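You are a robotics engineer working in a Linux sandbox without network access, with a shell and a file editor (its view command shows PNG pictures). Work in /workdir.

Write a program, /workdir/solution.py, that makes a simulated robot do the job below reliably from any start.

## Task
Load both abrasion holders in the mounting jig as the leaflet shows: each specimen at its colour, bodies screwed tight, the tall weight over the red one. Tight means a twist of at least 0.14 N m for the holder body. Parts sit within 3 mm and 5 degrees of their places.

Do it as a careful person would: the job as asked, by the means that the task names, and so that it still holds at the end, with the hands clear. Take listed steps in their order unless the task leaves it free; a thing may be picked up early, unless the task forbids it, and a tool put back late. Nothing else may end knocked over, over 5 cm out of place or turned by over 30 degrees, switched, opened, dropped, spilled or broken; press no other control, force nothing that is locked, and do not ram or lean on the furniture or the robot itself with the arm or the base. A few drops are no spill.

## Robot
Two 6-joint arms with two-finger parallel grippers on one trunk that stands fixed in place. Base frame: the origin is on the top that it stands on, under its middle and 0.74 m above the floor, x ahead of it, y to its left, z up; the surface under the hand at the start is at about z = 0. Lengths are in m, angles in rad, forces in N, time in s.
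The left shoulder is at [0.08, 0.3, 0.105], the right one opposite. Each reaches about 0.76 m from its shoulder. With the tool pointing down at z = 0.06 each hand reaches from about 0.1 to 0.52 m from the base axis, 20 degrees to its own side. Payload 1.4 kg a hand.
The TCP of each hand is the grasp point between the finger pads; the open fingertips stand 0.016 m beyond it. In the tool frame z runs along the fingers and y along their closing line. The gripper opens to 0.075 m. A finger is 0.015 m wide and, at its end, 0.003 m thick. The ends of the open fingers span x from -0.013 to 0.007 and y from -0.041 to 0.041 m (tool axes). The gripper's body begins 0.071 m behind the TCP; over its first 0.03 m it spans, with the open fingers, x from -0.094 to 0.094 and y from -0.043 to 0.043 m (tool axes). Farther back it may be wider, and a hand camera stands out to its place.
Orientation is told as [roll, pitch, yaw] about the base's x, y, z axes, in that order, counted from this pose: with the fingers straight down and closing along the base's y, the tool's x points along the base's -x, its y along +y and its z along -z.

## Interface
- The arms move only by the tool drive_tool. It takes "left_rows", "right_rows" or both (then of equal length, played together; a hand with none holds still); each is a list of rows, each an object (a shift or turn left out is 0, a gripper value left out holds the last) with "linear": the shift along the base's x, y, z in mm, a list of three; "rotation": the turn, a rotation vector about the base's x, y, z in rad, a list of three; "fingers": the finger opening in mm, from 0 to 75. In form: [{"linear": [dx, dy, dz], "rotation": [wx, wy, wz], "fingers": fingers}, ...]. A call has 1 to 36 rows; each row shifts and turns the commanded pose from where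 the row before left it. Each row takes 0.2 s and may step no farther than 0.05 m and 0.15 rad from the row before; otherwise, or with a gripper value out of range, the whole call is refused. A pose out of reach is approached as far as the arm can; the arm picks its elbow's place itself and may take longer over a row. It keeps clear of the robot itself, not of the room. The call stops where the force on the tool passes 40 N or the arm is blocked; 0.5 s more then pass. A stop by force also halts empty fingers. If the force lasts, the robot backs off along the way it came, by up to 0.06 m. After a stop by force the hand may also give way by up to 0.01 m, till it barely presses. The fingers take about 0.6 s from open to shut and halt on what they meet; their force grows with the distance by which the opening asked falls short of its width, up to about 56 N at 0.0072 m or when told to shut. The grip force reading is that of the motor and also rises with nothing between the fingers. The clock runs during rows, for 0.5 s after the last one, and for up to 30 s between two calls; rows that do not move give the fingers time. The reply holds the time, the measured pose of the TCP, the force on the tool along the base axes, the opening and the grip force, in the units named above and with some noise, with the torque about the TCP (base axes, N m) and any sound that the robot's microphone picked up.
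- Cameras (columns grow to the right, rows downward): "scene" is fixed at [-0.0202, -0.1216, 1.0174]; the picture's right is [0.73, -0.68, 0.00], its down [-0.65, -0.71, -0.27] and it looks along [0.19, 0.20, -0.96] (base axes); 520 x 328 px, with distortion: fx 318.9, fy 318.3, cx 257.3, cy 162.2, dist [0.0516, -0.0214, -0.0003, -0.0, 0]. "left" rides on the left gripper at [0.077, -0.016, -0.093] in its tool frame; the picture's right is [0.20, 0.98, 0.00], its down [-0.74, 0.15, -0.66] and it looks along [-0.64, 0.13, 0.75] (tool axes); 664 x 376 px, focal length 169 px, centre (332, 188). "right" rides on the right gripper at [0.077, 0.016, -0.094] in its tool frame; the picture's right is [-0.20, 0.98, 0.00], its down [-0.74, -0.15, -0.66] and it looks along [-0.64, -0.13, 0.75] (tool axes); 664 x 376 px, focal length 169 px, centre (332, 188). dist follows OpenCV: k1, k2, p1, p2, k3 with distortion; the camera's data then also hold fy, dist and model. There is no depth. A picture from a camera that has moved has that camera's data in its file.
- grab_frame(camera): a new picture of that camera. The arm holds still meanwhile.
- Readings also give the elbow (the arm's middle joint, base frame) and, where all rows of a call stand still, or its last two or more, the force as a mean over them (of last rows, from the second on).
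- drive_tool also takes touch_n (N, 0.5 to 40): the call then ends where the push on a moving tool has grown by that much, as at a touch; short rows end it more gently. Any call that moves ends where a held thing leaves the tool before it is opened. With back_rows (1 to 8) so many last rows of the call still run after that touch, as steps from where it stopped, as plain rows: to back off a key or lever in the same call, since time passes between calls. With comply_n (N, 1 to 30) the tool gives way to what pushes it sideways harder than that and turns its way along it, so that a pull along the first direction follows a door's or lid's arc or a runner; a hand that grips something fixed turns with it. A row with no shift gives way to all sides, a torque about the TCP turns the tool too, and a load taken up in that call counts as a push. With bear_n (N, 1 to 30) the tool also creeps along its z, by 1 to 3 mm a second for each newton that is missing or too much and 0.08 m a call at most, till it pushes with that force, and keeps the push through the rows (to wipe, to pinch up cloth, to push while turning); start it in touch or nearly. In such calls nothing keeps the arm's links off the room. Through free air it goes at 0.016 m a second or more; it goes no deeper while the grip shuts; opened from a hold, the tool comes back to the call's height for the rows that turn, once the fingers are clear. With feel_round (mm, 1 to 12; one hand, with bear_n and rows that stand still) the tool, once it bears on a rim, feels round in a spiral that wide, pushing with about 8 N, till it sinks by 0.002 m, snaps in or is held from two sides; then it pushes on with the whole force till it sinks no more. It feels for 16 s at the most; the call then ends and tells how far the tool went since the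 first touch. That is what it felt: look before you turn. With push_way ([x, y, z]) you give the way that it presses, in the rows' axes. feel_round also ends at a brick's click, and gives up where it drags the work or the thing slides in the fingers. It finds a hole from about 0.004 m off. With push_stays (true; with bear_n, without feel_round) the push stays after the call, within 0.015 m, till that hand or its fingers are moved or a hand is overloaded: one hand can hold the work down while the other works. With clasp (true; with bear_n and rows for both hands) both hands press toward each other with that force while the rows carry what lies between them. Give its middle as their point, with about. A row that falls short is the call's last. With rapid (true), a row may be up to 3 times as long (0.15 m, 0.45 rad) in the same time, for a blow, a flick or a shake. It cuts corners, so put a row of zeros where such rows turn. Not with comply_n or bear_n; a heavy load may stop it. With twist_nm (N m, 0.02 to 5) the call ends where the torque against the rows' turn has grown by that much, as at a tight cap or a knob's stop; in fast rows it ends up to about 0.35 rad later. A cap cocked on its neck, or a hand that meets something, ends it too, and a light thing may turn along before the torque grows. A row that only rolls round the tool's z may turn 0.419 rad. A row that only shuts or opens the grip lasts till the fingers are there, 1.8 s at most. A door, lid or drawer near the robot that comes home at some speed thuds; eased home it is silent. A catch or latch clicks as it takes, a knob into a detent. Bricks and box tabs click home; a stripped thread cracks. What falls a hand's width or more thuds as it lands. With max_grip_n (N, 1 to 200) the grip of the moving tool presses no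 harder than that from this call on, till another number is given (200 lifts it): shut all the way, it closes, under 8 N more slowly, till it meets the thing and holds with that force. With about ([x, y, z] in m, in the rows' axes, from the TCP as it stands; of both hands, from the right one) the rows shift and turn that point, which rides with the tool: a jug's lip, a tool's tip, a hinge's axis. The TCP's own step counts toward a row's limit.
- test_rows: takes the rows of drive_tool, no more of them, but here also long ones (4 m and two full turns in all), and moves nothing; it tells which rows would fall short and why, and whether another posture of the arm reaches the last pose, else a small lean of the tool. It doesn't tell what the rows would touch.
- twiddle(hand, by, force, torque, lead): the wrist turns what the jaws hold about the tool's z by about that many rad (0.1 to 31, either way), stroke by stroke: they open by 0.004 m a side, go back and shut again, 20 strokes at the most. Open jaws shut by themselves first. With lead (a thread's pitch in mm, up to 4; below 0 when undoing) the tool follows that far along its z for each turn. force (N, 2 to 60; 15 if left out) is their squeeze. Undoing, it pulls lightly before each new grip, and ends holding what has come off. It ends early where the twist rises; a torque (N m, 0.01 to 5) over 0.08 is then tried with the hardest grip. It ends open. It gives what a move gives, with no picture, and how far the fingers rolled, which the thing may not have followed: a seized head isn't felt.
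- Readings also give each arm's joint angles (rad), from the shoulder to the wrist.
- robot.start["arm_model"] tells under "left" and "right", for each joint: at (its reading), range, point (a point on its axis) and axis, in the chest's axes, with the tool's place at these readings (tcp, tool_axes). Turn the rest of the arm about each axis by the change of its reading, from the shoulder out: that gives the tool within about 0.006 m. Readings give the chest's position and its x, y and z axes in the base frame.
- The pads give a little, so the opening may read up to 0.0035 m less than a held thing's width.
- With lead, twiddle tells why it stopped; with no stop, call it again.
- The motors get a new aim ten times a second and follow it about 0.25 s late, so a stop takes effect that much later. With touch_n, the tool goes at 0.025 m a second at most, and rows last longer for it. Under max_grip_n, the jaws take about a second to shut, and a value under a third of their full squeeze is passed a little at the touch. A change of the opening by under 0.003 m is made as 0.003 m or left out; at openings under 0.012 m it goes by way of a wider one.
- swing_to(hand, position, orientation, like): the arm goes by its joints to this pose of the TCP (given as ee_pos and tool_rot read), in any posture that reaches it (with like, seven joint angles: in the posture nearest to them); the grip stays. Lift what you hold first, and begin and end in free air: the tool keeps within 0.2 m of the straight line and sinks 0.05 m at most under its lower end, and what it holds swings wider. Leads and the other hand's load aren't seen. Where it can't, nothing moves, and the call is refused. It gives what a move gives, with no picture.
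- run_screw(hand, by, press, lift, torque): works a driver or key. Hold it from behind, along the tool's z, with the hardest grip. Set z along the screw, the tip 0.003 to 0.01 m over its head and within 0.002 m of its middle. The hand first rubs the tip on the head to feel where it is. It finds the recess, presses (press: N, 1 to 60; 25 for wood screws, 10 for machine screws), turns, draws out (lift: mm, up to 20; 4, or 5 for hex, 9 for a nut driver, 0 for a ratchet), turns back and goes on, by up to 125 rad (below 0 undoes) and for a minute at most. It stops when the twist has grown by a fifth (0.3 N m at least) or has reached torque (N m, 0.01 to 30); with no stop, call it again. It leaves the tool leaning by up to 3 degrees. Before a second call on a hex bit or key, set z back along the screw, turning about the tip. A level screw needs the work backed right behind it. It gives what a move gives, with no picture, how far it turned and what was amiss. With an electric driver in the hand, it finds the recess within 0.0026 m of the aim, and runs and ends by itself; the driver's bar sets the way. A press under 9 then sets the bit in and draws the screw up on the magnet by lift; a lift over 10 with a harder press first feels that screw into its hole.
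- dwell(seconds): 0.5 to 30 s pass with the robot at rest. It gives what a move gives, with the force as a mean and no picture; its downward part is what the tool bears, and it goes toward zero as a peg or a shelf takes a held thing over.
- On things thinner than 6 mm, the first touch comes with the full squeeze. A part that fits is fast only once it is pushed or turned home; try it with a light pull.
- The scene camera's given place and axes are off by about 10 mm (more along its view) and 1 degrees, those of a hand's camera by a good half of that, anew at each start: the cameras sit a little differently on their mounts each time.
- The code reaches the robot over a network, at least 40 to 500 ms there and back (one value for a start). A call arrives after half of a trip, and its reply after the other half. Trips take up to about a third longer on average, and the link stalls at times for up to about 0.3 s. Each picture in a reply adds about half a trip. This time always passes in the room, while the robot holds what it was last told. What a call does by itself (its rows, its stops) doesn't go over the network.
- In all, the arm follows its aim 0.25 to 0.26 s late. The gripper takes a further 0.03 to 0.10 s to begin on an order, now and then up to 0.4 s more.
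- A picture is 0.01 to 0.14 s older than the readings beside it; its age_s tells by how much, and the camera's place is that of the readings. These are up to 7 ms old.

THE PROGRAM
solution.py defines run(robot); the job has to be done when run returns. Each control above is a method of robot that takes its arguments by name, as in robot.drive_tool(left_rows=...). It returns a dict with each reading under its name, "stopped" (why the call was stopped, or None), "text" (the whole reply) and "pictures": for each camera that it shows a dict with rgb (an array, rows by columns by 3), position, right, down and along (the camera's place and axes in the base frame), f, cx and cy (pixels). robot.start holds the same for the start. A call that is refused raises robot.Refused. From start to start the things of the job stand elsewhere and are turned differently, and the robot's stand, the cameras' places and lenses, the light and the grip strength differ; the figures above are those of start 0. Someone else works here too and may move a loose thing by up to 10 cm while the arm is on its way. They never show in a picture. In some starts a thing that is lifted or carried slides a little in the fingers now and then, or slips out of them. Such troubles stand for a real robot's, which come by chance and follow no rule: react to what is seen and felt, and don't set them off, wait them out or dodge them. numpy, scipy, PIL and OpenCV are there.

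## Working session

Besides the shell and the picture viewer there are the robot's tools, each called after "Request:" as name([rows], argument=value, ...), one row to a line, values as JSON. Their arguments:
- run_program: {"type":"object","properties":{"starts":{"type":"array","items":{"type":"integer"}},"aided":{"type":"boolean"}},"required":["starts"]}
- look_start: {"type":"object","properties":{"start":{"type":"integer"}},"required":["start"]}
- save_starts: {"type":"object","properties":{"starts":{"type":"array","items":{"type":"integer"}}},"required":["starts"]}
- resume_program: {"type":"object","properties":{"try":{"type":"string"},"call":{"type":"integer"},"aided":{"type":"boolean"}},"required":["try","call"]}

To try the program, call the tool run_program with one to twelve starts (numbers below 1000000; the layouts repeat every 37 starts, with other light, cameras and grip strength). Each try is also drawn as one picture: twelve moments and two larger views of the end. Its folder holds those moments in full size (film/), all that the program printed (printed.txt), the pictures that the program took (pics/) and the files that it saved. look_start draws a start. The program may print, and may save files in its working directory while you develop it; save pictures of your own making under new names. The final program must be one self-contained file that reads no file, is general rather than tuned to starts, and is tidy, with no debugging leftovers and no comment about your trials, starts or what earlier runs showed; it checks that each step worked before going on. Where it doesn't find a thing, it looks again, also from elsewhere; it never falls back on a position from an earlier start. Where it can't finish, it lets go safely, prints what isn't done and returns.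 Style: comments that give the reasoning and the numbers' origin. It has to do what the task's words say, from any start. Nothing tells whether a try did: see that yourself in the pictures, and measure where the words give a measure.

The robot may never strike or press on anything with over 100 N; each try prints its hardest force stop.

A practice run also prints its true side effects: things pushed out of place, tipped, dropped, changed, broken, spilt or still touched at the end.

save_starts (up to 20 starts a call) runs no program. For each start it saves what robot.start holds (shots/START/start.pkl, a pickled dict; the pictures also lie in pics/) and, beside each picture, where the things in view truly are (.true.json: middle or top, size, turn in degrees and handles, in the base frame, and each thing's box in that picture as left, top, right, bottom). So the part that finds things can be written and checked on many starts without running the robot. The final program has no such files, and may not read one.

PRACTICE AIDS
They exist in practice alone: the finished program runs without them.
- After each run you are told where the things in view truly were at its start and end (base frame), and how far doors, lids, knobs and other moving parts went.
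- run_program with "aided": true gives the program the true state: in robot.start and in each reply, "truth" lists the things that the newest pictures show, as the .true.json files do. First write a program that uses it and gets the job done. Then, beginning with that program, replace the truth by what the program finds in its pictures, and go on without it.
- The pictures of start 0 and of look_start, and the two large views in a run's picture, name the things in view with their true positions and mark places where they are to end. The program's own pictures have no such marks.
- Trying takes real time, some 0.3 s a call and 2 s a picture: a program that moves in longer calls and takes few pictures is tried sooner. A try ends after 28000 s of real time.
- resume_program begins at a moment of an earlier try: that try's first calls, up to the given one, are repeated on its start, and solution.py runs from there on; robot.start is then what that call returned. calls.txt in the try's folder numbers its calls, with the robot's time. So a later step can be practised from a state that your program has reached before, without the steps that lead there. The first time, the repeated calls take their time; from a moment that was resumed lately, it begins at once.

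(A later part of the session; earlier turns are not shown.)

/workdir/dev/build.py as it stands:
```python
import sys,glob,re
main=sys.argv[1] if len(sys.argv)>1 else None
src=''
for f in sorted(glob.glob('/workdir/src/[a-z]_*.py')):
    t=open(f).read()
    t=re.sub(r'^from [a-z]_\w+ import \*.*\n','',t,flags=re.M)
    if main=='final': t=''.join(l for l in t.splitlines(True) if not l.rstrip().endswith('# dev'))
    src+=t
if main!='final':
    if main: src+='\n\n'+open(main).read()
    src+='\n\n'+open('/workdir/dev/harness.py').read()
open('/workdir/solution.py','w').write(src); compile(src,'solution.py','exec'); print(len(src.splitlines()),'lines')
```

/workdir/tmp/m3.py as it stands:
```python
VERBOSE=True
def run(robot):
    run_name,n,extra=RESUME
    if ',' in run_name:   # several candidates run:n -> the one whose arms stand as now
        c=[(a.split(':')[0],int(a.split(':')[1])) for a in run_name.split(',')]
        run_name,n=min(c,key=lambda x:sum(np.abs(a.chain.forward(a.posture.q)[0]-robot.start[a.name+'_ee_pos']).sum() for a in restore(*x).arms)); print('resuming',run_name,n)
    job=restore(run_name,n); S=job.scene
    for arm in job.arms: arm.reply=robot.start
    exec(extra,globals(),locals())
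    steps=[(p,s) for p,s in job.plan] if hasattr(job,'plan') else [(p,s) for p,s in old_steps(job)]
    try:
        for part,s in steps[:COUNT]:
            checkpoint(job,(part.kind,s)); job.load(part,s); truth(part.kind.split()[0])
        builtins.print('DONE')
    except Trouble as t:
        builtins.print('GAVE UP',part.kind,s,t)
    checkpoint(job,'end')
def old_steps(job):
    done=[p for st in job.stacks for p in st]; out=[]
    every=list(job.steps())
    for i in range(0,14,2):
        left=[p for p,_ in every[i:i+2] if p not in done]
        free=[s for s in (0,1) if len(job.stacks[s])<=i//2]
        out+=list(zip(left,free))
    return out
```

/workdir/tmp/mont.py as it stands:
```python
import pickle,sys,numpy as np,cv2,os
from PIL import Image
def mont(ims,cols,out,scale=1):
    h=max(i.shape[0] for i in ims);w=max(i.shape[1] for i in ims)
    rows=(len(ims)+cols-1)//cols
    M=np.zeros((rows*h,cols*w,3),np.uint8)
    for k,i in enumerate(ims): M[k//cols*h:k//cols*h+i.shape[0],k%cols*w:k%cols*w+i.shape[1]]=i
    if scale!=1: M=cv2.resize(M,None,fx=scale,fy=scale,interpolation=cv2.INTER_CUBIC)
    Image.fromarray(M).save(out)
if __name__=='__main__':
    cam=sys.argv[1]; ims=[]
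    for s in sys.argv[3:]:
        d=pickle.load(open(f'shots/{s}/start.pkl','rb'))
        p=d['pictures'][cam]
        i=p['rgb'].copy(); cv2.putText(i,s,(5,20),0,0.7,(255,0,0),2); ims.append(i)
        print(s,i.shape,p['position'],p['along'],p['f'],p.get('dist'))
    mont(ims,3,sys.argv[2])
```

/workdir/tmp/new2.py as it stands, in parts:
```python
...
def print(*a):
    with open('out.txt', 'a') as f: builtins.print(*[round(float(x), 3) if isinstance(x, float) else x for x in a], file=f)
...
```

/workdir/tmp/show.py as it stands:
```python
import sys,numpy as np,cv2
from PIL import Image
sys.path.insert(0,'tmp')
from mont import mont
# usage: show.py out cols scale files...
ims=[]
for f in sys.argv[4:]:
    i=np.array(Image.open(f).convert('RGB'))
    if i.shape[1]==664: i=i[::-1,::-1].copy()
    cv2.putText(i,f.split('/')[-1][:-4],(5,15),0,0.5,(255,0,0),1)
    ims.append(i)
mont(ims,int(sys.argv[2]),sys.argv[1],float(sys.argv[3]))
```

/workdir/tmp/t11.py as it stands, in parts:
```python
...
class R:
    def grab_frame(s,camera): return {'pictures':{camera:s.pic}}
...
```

```bash
cd /workdir && for d in runs/0[3-6]*_start*; do n=$(basename $d); case $n in 03[3-9]*|04[3-9]*|05[0-2]*|057*|059*|060*) continue;; esac; f=$d/out.txt; [ -f $f ] || f=$d/printed.txt; grep -h -E "^(ring|specimen|foam|insert|body|spindle|low weight|tall weight): " $f | cut -c1-110 | sed "s/^/$n /"; done; ls -d runs/03[0-2]* runs/04[0-2]* runs/05[3-68]* runs/061* | wc -l; cat dev/resume.sh; cat tmp/slip.py
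```

```text
032_start21 insert: things don't lie as they did
032_start32 insert: things don't lie as they did
032_start43 specimen: the left hand doesn't get to where it should be
032_start43 specimen: the left hand doesn't get to where it should be
040_start19 ring: things don't lie as they did
040_start26 foam: the left arm was stopped: stopped in row 5 (left hand): the held thing left the tool; the commanded pose
040_start26 body: the right arm was stopped: stopped in row 7 (right hand): the held thing left the tool; the commanded po
040_start26 body: the left arm was stopped: stopped in row 6 (left hand): the held thing left the tool; the commanded pose
040_start27 foam: the left hand doesn't get to where it should be
040_start27 body: the right arm was stopped: stopped in row 6 (right hand): the held thing left the tool; the commanded po
040_start27 body: things don't lie as they did
040_start28 body: things don't lie as they did
041_start30 ring: the right arm was stopped: stopped in row 5 (right hand): the held thing left the tool; the commanded po
041_start30 specimen: the left hand doesn't get to where it should be
041_start30 foam: the foam isn't seen between the fingers
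041_start30 spindle: the spindle has slipped out of the fingers
042_start27 spindle: the spindle has slipped out of the fingers
042_start37 specimen: the specimen doesn't lie flat
042_start37 specimen: the specimen doesn't lie flat
042_start37 specimen: the specimen doesn't lie flat
042_start37 specimen: the specimen doesn't lie flat
042_start37 specimen: the specimen doesn't lie flat
042_start37 specimen: the specimen doesn't lie flat
042_start37 specimen: the specimen doesn't lie flat
042_start37 foam: the foam doesn't lie flat
042_start37 foam: the foam doesn't lie flat
042_start37 foam: the foam doesn't lie flat
042_start37 insert: the insert doesn't go into its place
042_start37 insert: the insert doesn't go into its place
042_start37 insert: the insert doesn't go into its place
042_start37 insert: the insert doesn't go into its place
042_start37 insert: the insert doesn't go into its place
042_start37 insert: the insert doesn't go into its place
042_start37 insert: the insert doesn't go into its place
042_start37 insert: the insert doesn't go into its place
042_start40 specimen: the specimen doesn't lie flat
042_start40 specimen: the specimen doesn't lie flat
042_start40 specimen: the specimen doesn't lie flat
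042_start40 specimen: the specimen doesn't lie flat
042_start40 specimen: the specimen doesn't lie flat
042_start40 specimen: the specimen doesn't lie flat
042_start40 specimen: the specimen doesn't lie flat
042_start40 foam: the foam doesn't lie flat
042_start40 foam: the foam doesn't lie flat
042_start40 insert: things don't lie as they did
042_start40 insert: the insert doesn't go into its place
042_start40 insert: the insert doesn't go into its place
042_start40 insert: the insert doesn't go into its place
042_start40 insert: the insert doesn't go into its place
042_start40 insert: the insert doesn't go into its place
042_start40 insert: the insert doesn't go into its place
042_start40 insert: the insert doesn't go into its place
042_start41 foam: the left hand doesn't get to where it should be
042_start42 ring: things don't lie as they did
053_start44 specimen: the left hand doesn't get to where it should be
053_start46 body: things don't lie as they did
053_start51 ring: the left arm was stopped: stopped in row 1 (left hand): the force on the tool passed its limit at 40 N (
053_start51 tall weight: no arm can take the tall weight to its place
053_start51 tall weight: things don't lie as they did
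054_start53 foam: the right arm was stopped: stopped in row 9 (right hand): the held thing left the tool; the commanded po
054_start66 body: things don't lie as they did
054_start88 tall weight: no arm can take the tall weight to its place
055_start109 insert: things don't lie as they did
055_start125 tall weight: things don't lie as they did
055_start134 low weight: the low weight isn't seen between the fingers
055_start136 ring: the left arm was stopped: stopped in row 5 (left hand): the held thing left the tool; the commanded pose
055_start136 low weight: the low weight isn't seen between the fingers
056_start119 foam: the left hand doesn't get to where it should be
056_start119 spindle: the spindle has slipped out of the fingers
056_start119 tall weight: the left arm was stopped: stopped in row 6 (left hand): the held thing left the tool; the command
056_start121 foam: the left hand doesn't get to where it should be
056_start121 foam: the left hand doesn't get to where it should be
056_start136 foam: the foam isn't seen between the fingers
056_start136 foam: the foam isn't seen between the fingers
056_start136 insert: the left hand doesn't get to where it should be
056_start136 spindle: the left arm was stopped: stopped in row 7 (left hand): the held thing left the tool; the commanded p
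058_start201 ring: things don't lie as they did
058_start204 foam: the left hand doesn't get to where it should be
058_start205 spindle: the left arm was stopped: stopped in row 3 (left hand): the force on the tool passed its limit at 40 
061_start207 low weight: the low weight isn't seen between the fingers
061_start208 specimen: the left arm was stopped: stopped in row 3 (left hand): the force on the tool passed its limit at 40
061_start209 insert: the left arm was stopped: stopped in row 10 (left hand): the held thing left the tool; the commanded p
061_start209 insert: the insert isn't found
59
# resume.sh run n count 'extra code'
cd /workdir; (cat tmp/slip.py tmp/m3.py; echo "RESUME=('$1',$2,'''$4'''); COUNT=$3") > tmp/m4.py; python dev/build.py tmp/m4.py
# dev: induced slips.  SLIPS = {(kind, station): 'lift' | 'hover' | share of the way}
SLIPS = {}
def _slip(job, arm):
    print('  ** SLIP', arm.held.kind, arm.held.frame().p)
    arm.drive([arm.aim], rest=2, fingers=arm.posture.opening + 0.008); arm.fingers(0, 20)
_watch, _travel, _load = Job.watch, Job.travel, Job.load
def load_(self, part, station):
    global PENDING; PENDING = [SLIPS.pop((part.kind, station), None), 0]; _load(self, part, station)
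def watch_(self, arm, *o):
    PENDING[1] += 1
    if PENDING[0] == ['lift', 'hover', 'line', 0][min(PENDING[1] - 1, 3)]: PENDING[0] = None; _slip(self, arm); arm.look(); truth(arm.held.kind.split()[0])
    return _watch(self, arm, *o)
def travel_(self, arm, goal, opening=None):
    if arm.held and isinstance(PENDING[0], float):
        q = arm.posture.q + PENDING[0] * (goal - arm.posture.q); PENDING[0] = None
        while self.planner.clearance(arm, q, 0.06, load=arm.held.shape.corners[::3] @ arm.held.R.T + arm.held.p) < 0.02: q = arm.dip(q, -0.005)
        _travel(self, arm, q); _slip(self, arm); arm.look(); truth(arm.held.kind.split()[0])
    _travel(self, arm, goal, opening)
PENDING = [None, 0]
Job.load, Job.watch, Job.travel = load_, watch_, travel_
def drop_at(job, part, place, st=0):
    arm, grip, spin, _ = job.choose(part, st); job.pick(arm, part, grip, spin); place = np.array(place)
    c = job.planner.stances(arm, part.kind, tuple(g[None] for g in job.in_hand(arm)), place, np.eye(3), 0.002, HOLDS[part.kind].wide * MM, [])[0]
    job.travel(arm, arm.solve(*tool_pose(job.in_hand(arm), place, spins(part.kind)[c.argmin()]))); _slip(job, arm); job.recover(st)
ASIDE = {}
_line_up = Job.line_up
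def line_up_(self, arm, station, pose, height, gap):
    off = ASIDE.pop((arm.held.kind, station), None)
    if off is None: return _line_up(self, arm, station, pose, height, gap)
    off = np.array([np.cos(off[1]), np.sin(off[1]), 0]) * off[0] * MM; print('  ** ASIDE', off)
    return _line_up(self, arm, station, lambda: (pose()[0] + off, pose()[1]), height, gap)
Job.line_up = line_up_
_tamp = Job.tamp
def tamp_(self, disc, station):
    try: _tamp(self, disc, station)
    except Trouble as t:
        if 'flat' in str(t): raise Lost(str(t))
        raise
Job.tamp = tamp_
```

```bash
cd /workdir && grep -n swing_to runs/061_start208/calls.txt; grep -n swing_to runs/061_start207/calls.txt; ls runs/061_start208/pics | grep png | sed -n 25,90p | tr '\n' ' '; sed -n 135,200p runs/061_start208/calls.txt | tr '\n' ';'
```

```text
2:2 2.7 s swing_to
5:5 9.4 s swing_to
123:123 204.4 s swing_to
2:2 2.8 s swing_to
5:5 9.5 s swing_to
702:702 1092.8 s swing_to
079_left.png 081_left.png 084_left.png 085_left.png 090_left.png 094_left.png 096_left.png 098_left.png 104_left.png 108_left.png 111_left.png 113_left.png 115_left.png 120_left.png 123_left.png 126_left.png 130_left.png 137_left.png 142_left.png 144_left.png 153_left.png 155_left.png 157_left.png 162_left.png 163_left.png 166_left.png 169_left.png 172_left.png 175_left.png 180_left.png 190_left.png 193_left.png 195_left.png 198_left.png 199_left.png 202_left.png 206_left.png 208_left.png 210_left.png 212_left.png 217_left.png 227_left.png 230_left.png 232_left.png 235_left.png 236_left.png 239_left.png 242_left.png 245_left.png 248_left.png 250_left.png 255_left.png 265_left.png 267_left.png 270_left.png 272_left.png 275_left.png 279_left.png 282_left.png 285_left.png 287_left.png 289_left.png 301_left.png 312_left.png 314_left.png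 316_left.png 135 217.6 s grab_frame;136 217.9 s grab_frame;137 220.4 s drive_tool;138 222.1 s drive_tool;139 222.3 s grab_frame;140 223.2 s test_rows;141 228.5 s drive_tool;142 228.7 s grab_frame;143 230.4 s drive_tool;144 230.6 s grab_frame;145 232.4 s drive_tool;146 233.9 s drive_tool;147 234.1 s grab_frame;148 236.1 s drive_tool;149 237.8 s drive_tool;150 238.6 s test_rows;151 241.3 s drive_tool;152 241.5 s grab_frame;153 245.7 s drive_tool;154 247.2 s drive_tool;155 248.7 s drive_tool;156 250.4 s drive_tool;157 252.1 s drive_tool;158 253.2 s test_rows;159 253.9 s test_rows;160 258.4 s drive_tool;161 258.6 s grab_frame;162 261.4 s drive_tool;163 261.6 s grab_frame;164 263.7 s drive_tool;165 263.9 s grab_frame;166 265.8 s drive_tool;167 267.3 s drive_tool;168 267.5 s grab_frame;169 268.1 s grab_frame;170 270.8 s drive_tool;171 272.5 s drive_tool;172 272.7 s grab_frame;173 273.9 s test_rows;174 278.9 s drive_tool;175 279.1 s grab_frame;176 280.9 s drive_tool;177 281.1 s grab_frame;178 282.7 s drive_tool;179 282.9 s grab_frame;180 284.6 s drive_tool;181 284.8 s grab_frame;182 286.7 s drive_tool;183 288.4 s drive_tool;184 289.1 s test_rows;185 291.4 s drive_tool;186 291.6 s grab_frame;187 295.9 s drive_tool;188 297.4 s drive_tool;189 298.9 s drive_tool;190 300.6 s drive_tool;191 302.3 s drive_tool;192 303.3 s test_rows;193 304.0 s test_rows;194 309.3 s drive_tool;195 309.4 s grab_frame;196 312.1 s drive_tool;197 312.3 s grab_frame;198 313.9 s drive_tool;199 314.1 s grab_frame;200 315.8 s drive_tool;
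```

```bash
cd /workdir && sed -n 100,134p runs/061_start208/calls.txt | tr '\n' ';'; P=runs/061_start208/pics; python tmp/show.py tmp/v.png 2 1.0 $P/126_left.png $P/130_left.png $P/137_left.png $P/142_left.png $P/144_left.png $P/153_left.png
```

```text
100 172.5 s drive_tool;101 172.7 s grab_frame;102 174.6 s drive_tool;103 174.8 s grab_frame;104 176.5 s drive_tool;105 178.0 s drive_tool;106 179.5 s drive_tool;107 179.7 s grab_frame;108 181.8 s drive_tool;109 183.5 s drive_tool;110 184.6 s drive_tool;111 186.7 s drive_tool;112 188.4 s drive_tool;113 188.6 s grab_frame;114 189.7 s test_rows;115 190.3 s test_rows;116 195.4 s drive_tool;117 195.6 s grab_frame;118 198.3 s drive_tool;119 198.4 s grab_frame;120 199.9 s drive_tool;121 201.6 s drive_tool;122 203.4 s drive_tool;123 204.4 s swing_to;124 205.3 s test_rows;125 206.0 s test_rows;126 208.1 s drive_tool;127 208.2 s grab_frame;128 210.5 s drive_tool;129 210.7 s grab_frame;130 212.4 s drive_tool;131 212.5 s grab_frame;132 214.4 s drive_tool;133 215.9 s drive_tool;134 217.4 s drive_tool;
```

View /workdir/tmp/v.png

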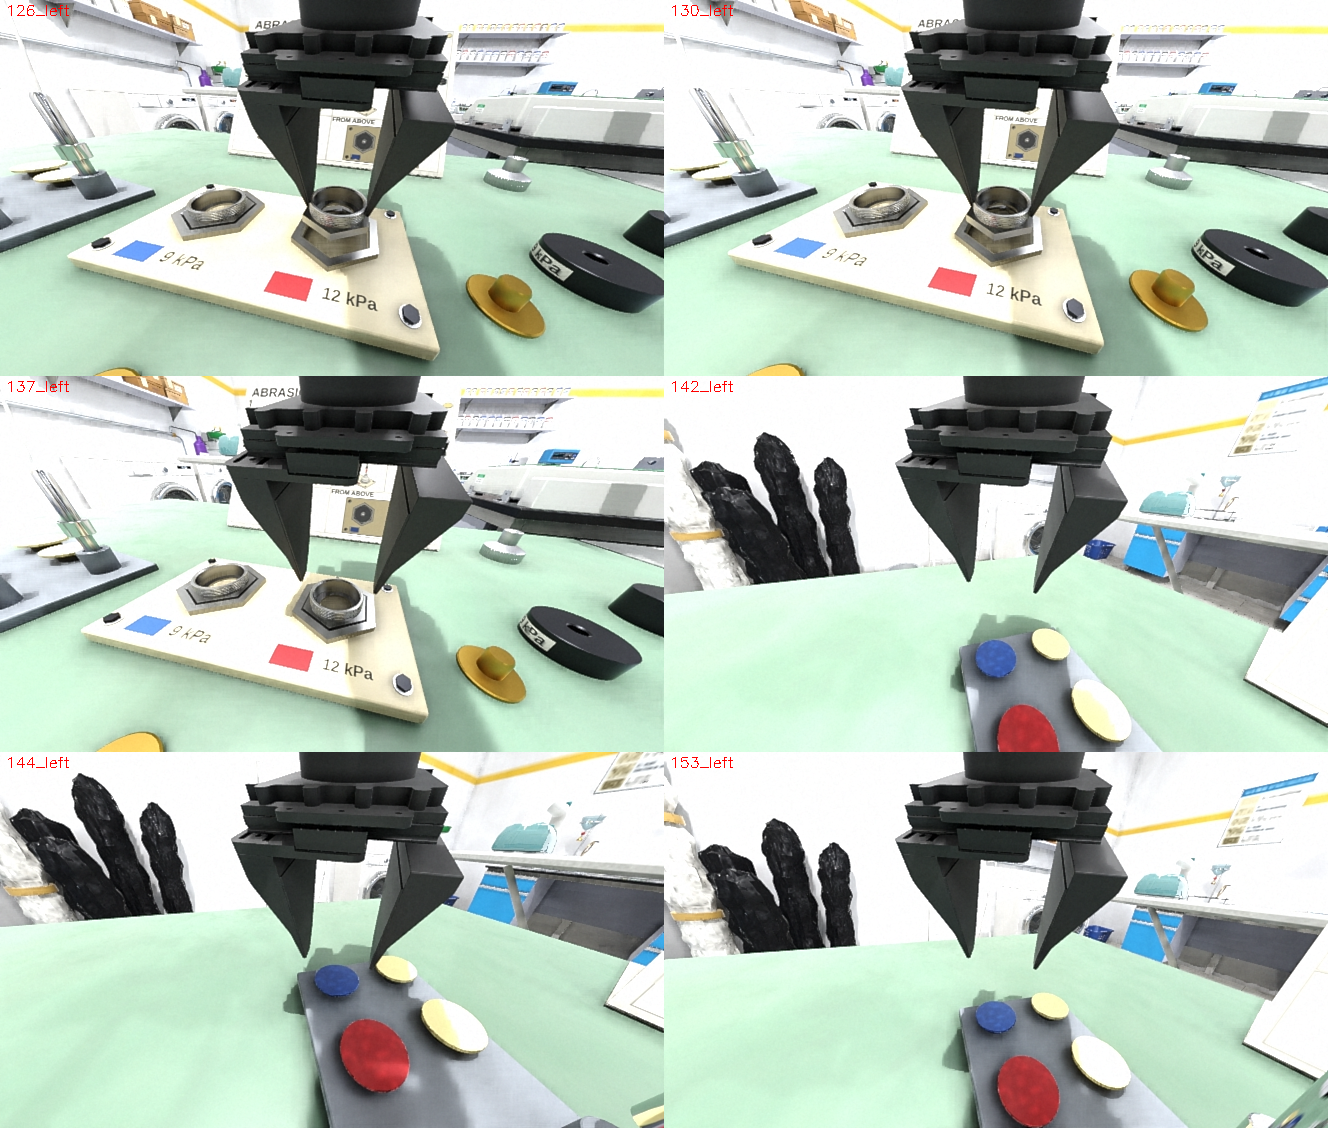

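```bash
cd /workdir && P=runs/061_start208/pics; for n in 142 144 153 155 157 162; do cat $P/${n}_left.json; echo; done; python tmp/show.py tmp/v.png 2 1.0 $P/144_left.png $P/155_left.png $P/157_left.png $P/162_left.png; cat src/a_base.py | sed -n 1,263p
```

```text
{"position": [0.4851, 0.351, 0.1582], "right": [-0.3136, 0.9468, -0.072], "down": [0.3648, 0.1902, 0.9115], "along": [0.8767, 0.2595, -0.405], "f": 169.1, "cx": 332.0, "cy": 188.0, "age_s": 0.025}
{"position": [0.4877, 0.3488, 0.1184], "right": [-0.3199, 0.946, -0.0522], "down": [0.4628, 0.2041, 0.8626], "along": [0.8268, 0.2518, -0.5031], "f": 169.1, "cx": 332.0, "cy": 188.0, "age_s": 0.044}
{"position": [0.4706, 0.3453, 0.1364], "right": [-0.3063, 0.9481, -0.0852], "down": [0.3068, 0.183, 0.9341], "along": [0.9011, 0.26, -0.347], "f": 169.1, "cx": 332.0, "cy": 188.0, "age_s": 0.042}
{"position": [0.48, 0.3472, 0.1034], "right": [-0.3072, 0.9488, -0.0737], "down": [0.3572, 0.1868, 0.9152], "along": [0.8821, 0.2548, -0.3962], "f": 169.1, "cx": 332.0, "cy": 188.0, "age_s": 0.024}
{"position": [0.4794, 0.3471, 0.0923], "right": [-0.3071, 0.9487, -0.0754], "down": [0.3541, 0.1874, 0.9162], "along": [0.8834, 0.2547, -0.3935], "f": 169.1, "cx": 332.0, "cy": 188.0, "age_s": 0.03}
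{"position": [0.4789, 0.3463, 0.0782], "right": [-0.315, 0.946, -0.0766], "down": [0.3539, 0.192, 0.9154], "along": [0.8806, 0.2613, -0.3952], "f": 169.1, "cx": 332.0, "cy": 188.0, "age_s": 0.046}
"""Load two abrasion holders in their mounting jig, as the leaflet shows.

The leaflet's order is: rings into the jig's pockets, specimens (each at its colour's label), foam
discs, inserts, bodies screwed tight, spindles, weights (the tall one over the red specimen).

The fits have about half a millimetre of play, but the hands lie millimetres and degrees from
their readings. So the edges of known shapes are fitted to the hand cameras' pictures, and one
Kalman filter learns from all fits both the arms' errors and the poses of the things. A held part
is lined up with its seat in the same picture, felt home, and checked before the next one follows.

Lengths are in m and angles in rad, unless a comment or a factor MM says otherwise.
"""
import copy
from collections import namedtuple

import cv2
import numpy as np
from scipy.spatial import ConvexHull
from scipy.spatial.transform import Rotation

MM = 0.001
UP = np.array([0.0, 0.0, 1.0])
FINGERS_DOWN = np.diag([-1.0, 1.0, -1.0])   # the tool's axes at roll = pitch = yaw = 0


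# ---------------------------------------------------------------------------- geometry

def turn(w):
    """Rotation matrices of rotation vectors."""
    w = np.asarray(w, float)
    return Rotation.from_rotvec(w.reshape(-1, 3)).as_matrix().reshape(w.shape + (3,))


def turn_of(R):
    """Rotation vectors of rotation matrices."""
    return Rotation.from_matrix(R.reshape(-1, 3, 3)).as_rotvec().reshape(R.shape[:-1])


def about_z(angle):
    return turn(np.multiply.outer(angle, UP))


def yaw_of(R):
    return np.arctan2(R[1, 0] - R[0, 1], R[0, 0] + R[1, 1])


def wrap(angle, period=2 * np.pi):
    return (angle + period / 2) % period - period / 2


def unit(v):
    return v / (np.linalg.norm(v, axis=-1, keepdims=True) + 1e-12)


def apply(R, v):
    return (R @ v[..., None])[..., 0]


def twists(point, R):
    """Shifts along and turns about the axes R at a point, as six twists at the origin."""
    J = np.zeros((6, 6))
    J[:3, :3] = J[3:, 3:] = R
    J[:3, 3:] = np.cross(point, R.T).T
    return J


# A pose, with the twist that a change of each entry of the belief gives it.
Frame = namedtuple("Frame", "p R J")


def attach(parent, p, R, entries, belief):
    """The frame at (p, R) in the parent, corrected by six entries of the belief."""
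    error = belief.x[entries]
    place = parent.p + parent.R @ (p + error[:3])
    J = parent.J.copy()
    J[:, entries] += twists(place, parent.R)
    return Frame(place, parent.R @ turn(error[3:]) @ R, J)


class Belief:
    """One Kalman filter over the errors of both arms and the poses of all things."""

    SIZE = 240

    def __init__(self):
        self.x = np.zeros(self.SIZE)
        self.P = np.zeros((self.SIZE, self.SIZE))
        self.used = 0

    def add(self, sigma):
        entries = np.arange(self.used, self.used + len(sigma))
        self.used += len(sigma)
        self.reset(entries, sigma)
        return entries

    def reset(self, entries, sigma):
        self.fade(entries, np.zeros(len(entries)), sigma)

    def fade(self, entries, keep, sigma):
        """Keep a share of what is known of these entries; the rest is noise of size sigma."""
        self.x[entries] *= keep
        self.P[entries] *= keep[:, None]
        self.P[:, entries] *= keep
        self.P[entries, entries] += (1 - keep ** 2) * np.square(sigma)

    def loosen(self, entries, sigma):
        self.P[entries, entries] += np.square(sigma)

    def copy(self):
        return self.x.copy(), self.P.copy()

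    def restore(self, saved):
        self.x, self.P = saved[0].copy(), saved[1].copy()

    def measure(self, J, miss, sigma):
        gain = np.linalg.solve(J @ self.P @ J.T + np.eye(len(J)) * sigma ** 2, J @ self.P).T
        self.x += gain @ miss
        self.P -= gain @ J @ self.P

    def frame(self, posture=None):
        """The table: the root of all frames."""
        return Frame(np.zeros(3), np.eye(3), np.zeros((6, self.SIZE)))


# ---------------------------------------------------------------------------- the arms' model

class Chain:
    """Kinematics of one arm as its readings tell them, for many postures at once."""

    def __init__(self, model, chest):
        moving = [i for i, (low, high) in enumerate(model["range"]) if high > low]
        self.moving = moving
        self.zero = np.array(model["at"])[moving]
        self.limits = np.array(model["range"])[moving]
        self.points = np.array(model["point"])[moving] + chest
        self.axes = unit(np.array(model["axis"])[moving])
        self.tcp = np.array(model["tcp"]) + chest
        self.tool = Rotation.from_matrix(np.array(model["tool_axes"]).T).as_matrix()
        self.cross = np.cross(np.eye(3), self.axes[:, None])
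        self.foot = self.points[0] * [1, 1, 0]

    def forward(self, q):
        """TCP, tool axes, and a point and the axis of each joint."""
        angle = (q - self.zero)[..., None, None]
        steps = np.eye(3) + np.sin(angle) * self.cross + (1 - np.cos(angle)) * (self.cross @ self.cross)
        R, shift, points, axes = np.eye(3), np.zeros(q.shape[:-1] + (3,)), [], []
        for i in range(6):
            points.append(R @ self.points[i] + shift)
            R = R @ steps[..., i, :, :]
            axes.append(R @ self.axes[i])
            shift = points[-1] - R @ self.points[i]
        return R @ self.tcp + shift, R @ self.tool, np.stack(points, -2), np.stack(axes, -2)

    def inverse(self, p, R, seed=None):
        """Joint angles for tool poses (Newton's method), and which of them could be solved."""
        p = np.broadcast_to(p, np.broadcast_shapes(p.shape, R.shape[:-1]))
        if seed is None:
            # Elbow up and wrist unflipped, as the arm starts; turned toward the pose.
            away = p - self.foot
            bearing = np.arctan2(away[..., 1], away[..., 0])
            roll = wrap(bearing - np.arctan2(-R[..., 0, 1], R[..., 1, 1]))
            side = self.axes[0, 2]
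            seed = np.stack(np.broadcast_arrays(side * bearing, 0.3, 1.3, 1.2, np.pi / 2, side * roll), -1)
        q = np.array(np.broadcast_to(seed, p.shape[:-1] + (6,)))
        for _ in range(14):
            at, axes_at, points, axes = self.forward(q)
            miss = np.concatenate([p - at, turn_of(R @ np.swapaxes(axes_at, -1, -2))], -1)
            if np.abs(miss).max() < 1e-6:
                break
            Jt = np.concatenate([np.cross(axes, at[..., None, :] - points), axes], -1)
            normal = Jt @ np.swapaxes(Jt, -1, -2) + 1e-6 * np.eye(6)
            step = np.linalg.solve(normal, Jt @ miss[..., None])[..., 0]
            q += step / np.maximum(1, np.abs(step).max(-1, keepdims=True) / 0.4)
        return q, np.abs(miss).max(-1) < 1e-4

    def room(self, q):
        """The angle left to the nearest joint limit."""
        return np.minimum(q - self.limits[:, 0], self.limits[:, 1] - q).min(-1)

    def torques(self, q, payload=0.0):
        """Gravity's torque on each joint (N m), from rough masses at elbow, wrist and gripper."""
        p, R, points, axes = self.forward(q)
        torque = np.zeros(q.shape)
        for mass, place, carried_by in ((1.4, points[..., 2, :], 2), (1.0, points[..., 3, :], 3),
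                                        (0.9, p + R @ [-0.035, 0, -0.11], 6), (payload, p, 6)):
            torque[..., :carried_by] -= 9.81 * mass * np.cross(axes, place[..., None, :] - points)[..., :carried_by, 2]
        return torque


# What is read of an arm at one moment; side tells which way each joint last moved (-1 to 1).
Posture = namedtuple("Posture", "arm q side opening payload")


class ArmModel:
    """Where a hand and its camera truly are, given the readings and the belief."""

    # What the fixed errors leave unexplained, per joint; it changes as the joint moves.
    DRIFT = np.array([1.2, 1.0, 1.0, 1.5, 2.0, 2.5]) * 1e-3

    def __init__(self, name, start, belief):
        self.name, self.belief = name, belief
        self.chain = Chain(start["arm_model"][name], np.array([0, 0, round(start["chest position"][2], 3)]))
        p, R = self.read_pose(start)
        picture = start["pictures"][name]
        self.mount = R.T @ (picture["position"] - p), R.T @ camera_axes(picture)
        self.posture = Posture(self, self.chain.zero, np.zeros(6), start[name + "_gripper_width"], 0.0)
        # Priors: the hands lie 2 to 6 degrees from their readings, shared out over the joints'
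        # zeros, their sag (rad per N m), their play and the stand; the cameras are 5 mm and
        # half a degree off on their mounts.
        self.offset = belief.add([0.025] * 6)
        self.sag = belief.add([0, 0.004, 0.005, 0.01, 0.01, 0.01])
        self.play = belief.add([0.002] * 6)
        self.stand = belief.add([0.008, 0.004, 0.003] + [0.015] * 3)
        self.lens = belief.add([0.005] * 3 + [0.007] * 3)
        self.drift = belief.add(self.DRIFT)

    def read_pose(self, reply):
        rot = Rotation.from_euler("xyz", reply[self.name + "_tool_rot"])
        return np.array(reply[self.name + "_ee_pos"]), rot.as_matrix() @ FINGERS_DOWN

    def errors(self, posture):
        """The entries of the belief that add to the joints' readings, each with its factor."""
        return ((self.offset, 1), (self.sag, self.chain.torques(posture.q, posture.payload)),
                (self.play, -posture.side), (self.drift, 1))

    def bend(self, posture):
        return sum(self.belief.x[entries] * factor for entries, factor in self.errors(posture))

    def footing(self):
        return attach(self.belief.frame(), self.chain.foot, np.eye(3), self.stand, self.belief)

    def truly(self, posture):
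        """Like Chain.forward, but with all that is known of the arm's errors."""
        stand, foot = self.footing(), self.chain.foot
        p, R, points, axes = self.chain.forward(posture.q + self.bend(posture))
        return stand.p + (p - foot) @ stand.R.T, stand.R @ R, stand.p + (points - foot) @ stand.R.T, axes @ stand.R.T

    def reach(self, p, R, seed=None):
        """The readings at which the tool truly has these poses, and the room left to the limits."""
        stand = self.footing()
        bent, solved = self.chain.inverse((p - stand.p) @ stand.R + self.chain.foot, stand.R.T @ R, seed)
        q = bent
        for _ in range(2):
            q = bent - self.bend(self.posture._replace(q=q))
        return q, np.where(solved, self.chain.room(q), -1)

    def frame(self, posture=None):
        """The tool's true frame, now or in an earlier posture."""
        if posture is None or posture.arm is not self:
            posture = self.posture
        p, R, points, axes = self.truly(posture)
        J = self.footing().J
        for entries, factor in self.errors(posture):
            J[:, entries] = np.vstack([np.cross(points, axes).T, axes.T]) * factor
        return Frame(p, R, J)

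    def camera(self, posture=None):
        return attach(self.frame(posture), *self.mount, self.lens, self.belief)


def camera_axes(picture):
    axes = np.array([picture["right"], picture["down"], picture["along"]]).T
    return Rotation.from_matrix(axes).as_matrix()
```

View /workdir/tmp/v.png

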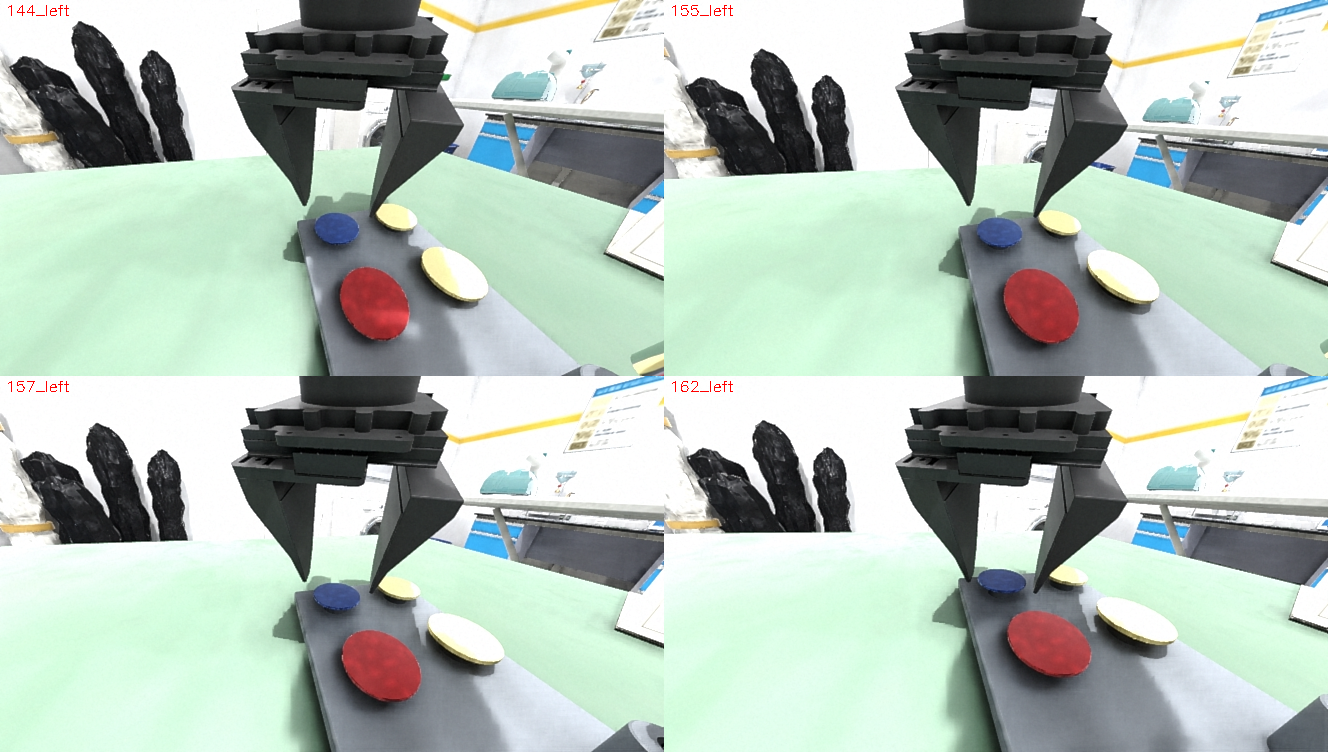

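```bash
cd /workdir && cat > solution.py <<'EOF'
def run(robot):
    def show(r, tag):
        print(tag, r["left_ee_pos"], r["left_tool_rot"], "F", r["left_wrist_force"], r.get("left_mean force"), "T", r["left_ft_torque"], r["left_joint angles"], r["stopped"])
    show(robot.start, "start")
    show(robot.dwell(seconds=0.5), "rest")
    robot.grab_frame(camera="left")
    for i in range(8):
        r = robot.drive_tool(left_rows=[{"linear": [0, 0, -3]}, {"linear": [0, 0, 0]}, {"linear": [0, 0, 0]}])
        show(r, i)
        if r["stopped"]:
            break
    robot.grab_frame(camera="left")
EOF
```

```text
(no output)
```

Request:
resume_program(try="061_start208", call=120)

```text
start 208: the program ran to its end; ended at 212 s after 11 calls; force stops 1, the hardest at 40 N; side effects: disc board is still touched; picture: runs/062_start208/film.png
truly, at the start (base frame, m): holder ring middle [0.443, 0.466, 0.008], turned -130.0 degrees; blue specimen disc middle [0.589, 0.382, 0.021], turned -144.0 degrees; foam disc middle [0.625, 0.334, 0.022], turned -144.0 degrees; holder insert middle [0.252, 0.02, 0.01], turned -100.0 degrees; holder spindle middle [0.491, 0.31, 0.058], turned -144.0 degrees; low loading weight middle [0.224, -0.063, 0.01], turned 128.0 degrees; holder ring middle [0.55, 0.098, 0.008], turned 7.0 degrees; red specimen disc middle [0.541, 0.347, 0.021], turned -144.0 degrees; foam disc middle [0.577, 0.298, 0.022], turned -144.0 degrees; holder insert middle [0.32, 0.215, 0.01], turned 164.0 degrees; holder spindle middle [0.527, 0.261, 0.058], turned -144.0 degrees; tall loading weight middle [0.173, -0.191, 0.016], turned -35.0 degrees; holder body middle [0.313, -0.246, 0.024], turned 49.0 degrees; holder body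 middle [0.122, -0.092, 0.024], turned -47.0 degrees; specimen board middle [0.559, 0.322, 0.017], turned -144.0 degrees; leaflet middle [0.593, -0.084, 0.133], turned -135.0 degrees
truly, at the end (base frame, m): holder ring middle [0.428, 0.159, 0.02], turned 165.0 degrees; blue specimen disc middle [0.589, 0.382, 0.021], turned -144.0 degrees; foam disc middle [0.625, 0.334, 0.022], turned -144.0 degrees; holder insert middle [0.252, 0.02, 0.01], turned -100.0 degrees; holder spindle middle [0.491, 0.31, 0.058], turned -144.0 degrees; low loading weight middle [0.224, -0.063, 0.01], turned 128.0 degrees; holder ring middle [0.35, 0.082, 0.02], turned -16.0 degrees; red specimen disc middle [0.541, 0.347, 0.021], turned -144.0 degrees; foam disc middle [0.577, 0.298, 0.022], turned -144.0 degrees; holder insert middle [0.32, 0.215, 0.01], turned 164.0 degrees; holder spindle middle [0.527, 0.261, 0.058], turned -144.0 degrees; tall loading weight middle [0.173, -0.191, 0.016], turned -35.0 degrees; holder body middle [0.313, -0.246, 0.024], turned 49.0 degrees; holder body middle [0.122, -0.092, 0.024], turned -47.0 degrees; specimen board middle [0.559, 0.322, 0.017], turned -144.0 degrees
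start [0.5846, 0.379, 0.0417] [0.012, -0.313, 0.131] F [-5.2, -1.1, -2.2] [11.08, 3.93, 5.01] T [0.0, -0.03, -0.02] [-0.147, 1.07, 0.0, 0.534, 1.225, 1.578, -0.014] stopped in row 3 (left hand): the force on the tool passed its limit at 40 N (the readings are from after the stop); the commanded pose is now the measured one
rest [0.5822, 0.3786, 0.0383] [0.012, -0.3, 0.131] F [-5.3, -0.6, -0.7] [-5.59, -0.76, -0.9] T [0.01, -0.05, -0.01] [-0.145, 1.068, 0.0, 0.55, 1.223, 1.58, -0.014] None
0 [0.5817, 0.3786, 0.0381] [0.012, -0.3, 0.131] F [0.7, 0.4, 0.9] [1.04, 0.42, 1.39] T [-0.02, 0.02, 0.01] [-0.147, 1.061, 0.0, 0.564, 1.216, 1.58, -0.014] None
1 [0.5807, 0.3782, 0.0361] [0.012, -0.297, 0.131] F [4.3, 0.8, 2.6] [3.49, 0.57, 2.0] T [-0.05, 0.05, 0.02] [-0.145, 1.058, 0.0, 0.579, 1.21, 1.58, -0.014] None
2 [0.5811, 0.3781, 0.0333] [0.012, -0.297, 0.129] F [2.9, 1.7, 2.3] [3.42, 0.72, 2.71] T [-0.05, 0.07, 0.02] [-0.145, 1.054, 0.0, 0.597, 1.194, 1.58, -0.014] None
3 [0.5799, 0.378, 0.0278] [0.012, -0.291, 0.129] F [3.7, 1.1, 2.2] [4.18, 1.11, 2.18] T [0.0, 0.07, 0.01] [-0.145, 1.049, 0.0, 0.628, 1.173, 1.58, -0.014] None
4 [0.5796, 0.378, 0.0257] [0.012, -0.291, 0.129] F [7.7, 1.5, 4.1] [6.57, 1.67, 3.68] T [0.0, 0.09, -0.01] [-0.145, 1.045, 0.0, 0.642, 1.162, 1.58, -0.014] None
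5 [0.5793, 0.3784, 0.0255] [0.012, -0.291, 0.131] F [11.6, 1.7, 6.7] [10.69, 1.63, 7.14] T [0.06, 0.11, 0.01] [-0.145, 1.04, 0.0, 0.653, 1.155, 1.58, -0.014] None
6 [0.5794, 0.3783, 0.0254] [0.012, -0.293, 0.131] F [8.0, 0.6, 6.4] [8.43, 0.96, 6.42] T [0.03, 0.08, 0.01] [-0.145, 1.038, 0.0, 0.656, 1.154, 1.58, -0.014] None
7 [0.5793, 0.3783, 0.0252] [0.014, -0.295, 0.131] F [9.3, 0.9, 7.4] [9.58, 1.3, 8.41] T [0.11, 0.08, 0.02] [-0.145, 1.035, 0.0, 0.665, 1.148, 1.58, -0.014] None
```

```bash
cd /workdir && cp tmp/solution_061.py solution.py; cat dev/build.py; echo ------; cat tmp/m1.py; echo ------; cat tmp/m3.py; echo -----; cat dev/harness.py 2>/dev/null; ls dev; cat dev/fallen.py
```

```text
import sys,glob,re
main=sys.argv[1] if len(sys.argv)>1 else None
src=''
for f in sorted(glob.glob('/workdir/src/[a-z]_*.py')):
    t=open(f).read()
    t=re.sub(r'^from [a-z]_\w+ import \*.*\n','',t,flags=re.M)
    if main=='final': t=''.join(l for l in t.splitlines(True) if not l.rstrip().endswith('# dev'))
    src+=t
if main!='final':
    if main: src+='\n\n'+open(main).read()
    src+='\n\n'+open('/workdir/dev/harness.py').read()
open('/workdir/solution.py','w').write(src); compile(src,'solution.py','exec'); print(len(src.splitlines()),'lines')
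------
VERBOSE=True
def run(robot):
    job=Job(robot); job.survey()
    print([ (p.kind,p.parent and p.frame().p) for p in job.scene.loose])
    try:
        for part,s in job.steps():
            checkpoint(job,(part.kind,s)); job.load(part,s); truth(part.kind.split()[0])
        builtins.print('DONE')
    except Trouble as t:
        builtins.print('GAVE UP',part.kind,s,t)
    checkpoint(job,'end')
    job.finish()
------
VERBOSE=True
def run(robot):
    run_name,n,extra=RESUME
    if ',' in run_name:   # several candidates run:n -> the one whose arms stand as now
        c=[(a.split(':')[0],int(a.split(':')[1])) for a in run_name.split(',')]
        run_name,n=min(c,key=lambda x:sum(np.abs(a.chain.forward(a.posture.q)[0]-robot.start[a.name+'_ee_pos']).sum() for a in restore(*x).arms)); print('resuming',run_name,n)
    job=restore(run_name,n); S=job.scene
    for arm in job.arms: arm.reply=robot.start
    exec(extra,globals(),locals())
    steps=[(p,s) for p,s in job.plan] if hasattr(job,'plan') else [(p,s) for p,s in old_steps(job)]
    try:
        for part,s in steps[:COUNT]:
            checkpoint(job,(part.kind,s)); job.load(part,s); truth(part.kind.split()[0])
        builtins.print('DONE')
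    except Trouble as t:
        builtins.print('GAVE UP',part.kind,s,t)
    checkpoint(job,'end')
def old_steps(job):
    done=[p for st in job.stacks for p in st]; out=[]
    every=list(job.steps())
    for i in range(0,14,2):
        left=[p for p,_ in every[i:i+2] if p not in done]
        free=[s for s in (0,1) if len(job.stacks[s])<=i//2]
        out+=list(zip(left,free))
    return out
-----
_run = run
LOG, OFFSET, LIVE = [], 0, None
import builtins
np.set_printoptions(precision=3, suppress=True, linewidth=200)
def print(*a):
    with open('out.txt', 'a') as f: builtins.print(*[round(float(x), 3) if isinstance(x, float) else x for x in a], file=f)
def _pk():
    import pickle, sys, types
    m = types.ModuleType(__name__); m.__dict__.update(globals()); sys.modules.setdefault(__name__, m)
    for k, v in globals().items():
        if isinstance(v, type): setattr(sys.modules[__name__], k, v)
    return pickle
def checkpoint(job, label=''):
    pickle = _pk()
    class P(pickle.Pickler):
        def persistent_id(self, o):
            if o is LIVE: return 'robot'
            if isinstance(o, Shape): return ('shape', [k for k, v in SHAPES.items() if v is o][0])
            if isinstance(o, dict) and ('pictures' in o or 'stopped' in o): return ('reply', {k: v for k, v in o.items() if k not in ('pictures', 'truth')}.items().__iter__().__reduce__()[1][0])
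            if isinstance(o, View): return 'none'
    n = len(LOG) + OFFSET
    P(open('ck_%d.pkl' % n, 'wb')).dump(job); print('== ck', n, label)
def restore(run, n):
    global OFFSET
    pickle = _pk(); OFFSET = n
    class U(pickle.Unpickler):
        def find_class(self, m, k): return globals()[k] if k in globals() and not m.startswith(('numpy', 'scipy', 'builtins')) else super().find_class(m, k)
        def persistent_load(self, p): return LIVE if p == 'robot' else None if p == 'none' else SHAPES[p[1]] if p[0] == 'shape' else dict(p[1])
    job = U(open('/workdir/runs/%s/ck_%d.pkl' % (run, n), 'rb')).load()
    for t in job.scene.things() + job.scene.loose:
        if not hasattr(t, 'colour'): t.colour = 'yellow' if t.kind == 'foam' else job.scene.colours[job.scene.board][job.scene.specimens.index(t)] if t.kind == 'specimen' else None
        if not hasattr(t, 'rack'): t.rack = (t.parent, t.p) if t.parent is job.scene.board else None
    for a in job.arms:
        if not hasattr(a, 'roughness'): del a.band; a.roughness = np.ones(6); a.droop *= 0
    return job
def truth(*names):
    for n, k, r in LOG[::-1]:
        if n == 'grab_frame':
            for t in r.get('truth') or []:
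                if any(a in t['name'] for a in names): print('      TRUE', t['name'], {k: v for k, v in t.items() if k not in ('name', 'box', 'size', 'handles', 'boxes')})
            return
def run(robot):
    import pickle, time, traceback
    global LIVE
    log = LOG
    def slim(r):
        r = dict(r)
        if r.get('pictures'):
            r['pictures'] = {c: {**P, 'rgb': cv2.imencode('.png', P['rgb'])[1]} for c, P in r['pictures'].items()}
        return r
    class Logged:
        start, Refused = robot.start, robot.Refused
        def __getattr__(self, name):
            def call(**k):
                try:
                    r = getattr(robot, name)(**k)
                except robot.Refused as e:
                    log.append((name, k, str(e))); raise
                log.append((name, k, slim(r))); return r
            return call
    t0 = time.time(); LIVE = Logged()
    try:
        _run(LIVE)
    except BaseException:
        print(traceback.format_exc()); builtins.print(traceback.format_exc()[-200:])
    pickle.dump((slim(robot.start), log), open('log.pkl', 'wb'))
    builtins.print('calls', len(log), 'pictures', sum(n == 'grab_frame' for n, _, _ in log), 'real %.0fs cpu %.0fs' % (time.time() - t0, time.process_time()))
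arm0.py
ba.py
base.py
brief.sh
build.py
edge0.py
fallen.py
feas.py
fric.py
harness.py
ihs.py
inhand.py
jigfit.py
kin.py
lags.py
layouts.py
lint.py
moves.py
rel.py
replay.py
resume.sh
rk.sh
see.py
slides.py
stats.py
sum.sh
tests.py
tools.py
util.py
zm.py
zoom.py
"""Offline test of find_fallen on run 034."""
import sys,time; sys.path.insert(0,'/workdir/dev'); from replay import *
import subprocess; subprocess.run('python dev/build.py tmp/m1.py',shell=True)
G=module('/workdir/solution.py'); G.print=print
st,log=load('034_start11')
job=G.restore('034_start11',379); S=job.scene; B=job.belief
# rebuild the views of the last part
views=[]
for i,(n,k,r) in enumerate(log):
    if i<313-131 or isinstance(r,str): continue
    if n=='drive_tool':
        arm=job.arms['right_rows' in k]
        rough=np.array(r[arm.name+'_joint angles'])[arm.chain.moving]; arm.note(arm.chain.inverse(*arm.read_pose(r),rough)[0]); arm.posture=arm.posture._replace(opening=r[arm.name+'_gripper_width'])
    if n=='grab_frame':
        arm=job.arms[k['camera']=='right']; arm.robot=types.SimpleNamespace(grab_frame=lambda camera:fat(r)); views.append(job.look(arm)[0]); views[-1].truth=r['truth']
TRUE={S.specimens[0]:([.251,.28,0],[.223,.149,.02]),S.specimens[1]:([.259,.091,.02],[.256,.098,.02]),S.foams[1]:([.265,.139,.01],[.306,.131,.02]),
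      S.loose[2]:([.336,-.068,.02],[.551,-.093,0]),S.spindles[0]:([.29,.046,.01],[.29,.046,.01]),S.spindles[1]:([.21,-.203,0],[.34,.078,.01])}
S.foams[0].put(S.board,[-.06,.03,.02],np.eye(3),G.lying(.001)); S.loose[4].parent=None
OFF=S.stacks0=None
jf=job.stacks[0][0].frame().p-[.336,-.067,.012]; print('belief offset',jf); OWN={}
for t,(p,o) in TRUE.items(): OWN[t]=(p+jf*[1,1,0],np.eye(3)); t.put(B,*OWN[t],G.lying(.002)); TRUE[t]=(OWN[t][0],o+jf*[1,1,0])
def near(p,arm):
    g=2 if p[1]<-.15 else 0 if p[1]<0 else 1; a=job.arms.index(arm); return views[6*g+3*a:6*g+3*a+3]
if __name__=='__main__':
  for t,(p,o) in TRUE.items():
    t.parent=None; t.last_place=np.array(p)*[1,1,0]+[.01,-.005,0]; t.rack=(B,np.array(o)); t0=time.time()
    vs=near(p,job.arms[0])+near(p,job.arms[1])
    for v in vs: v.layers={}
    print(t.kind,'true',p,np.array([np.linalg.norm(v.camera().p-p) for v in vs]))
    t.last_place=t.last_place if len(sys.argv)<2 else job.seat('ring',0,0); S.find_fallen(t,vs,[job.seat('ring',0,6)]*(t.kind=='insert'),0.12,0.8); print('  %.0fs'%(time.time()-t0))
    t.put(B,*OWN[t],G.lying(.002))
```

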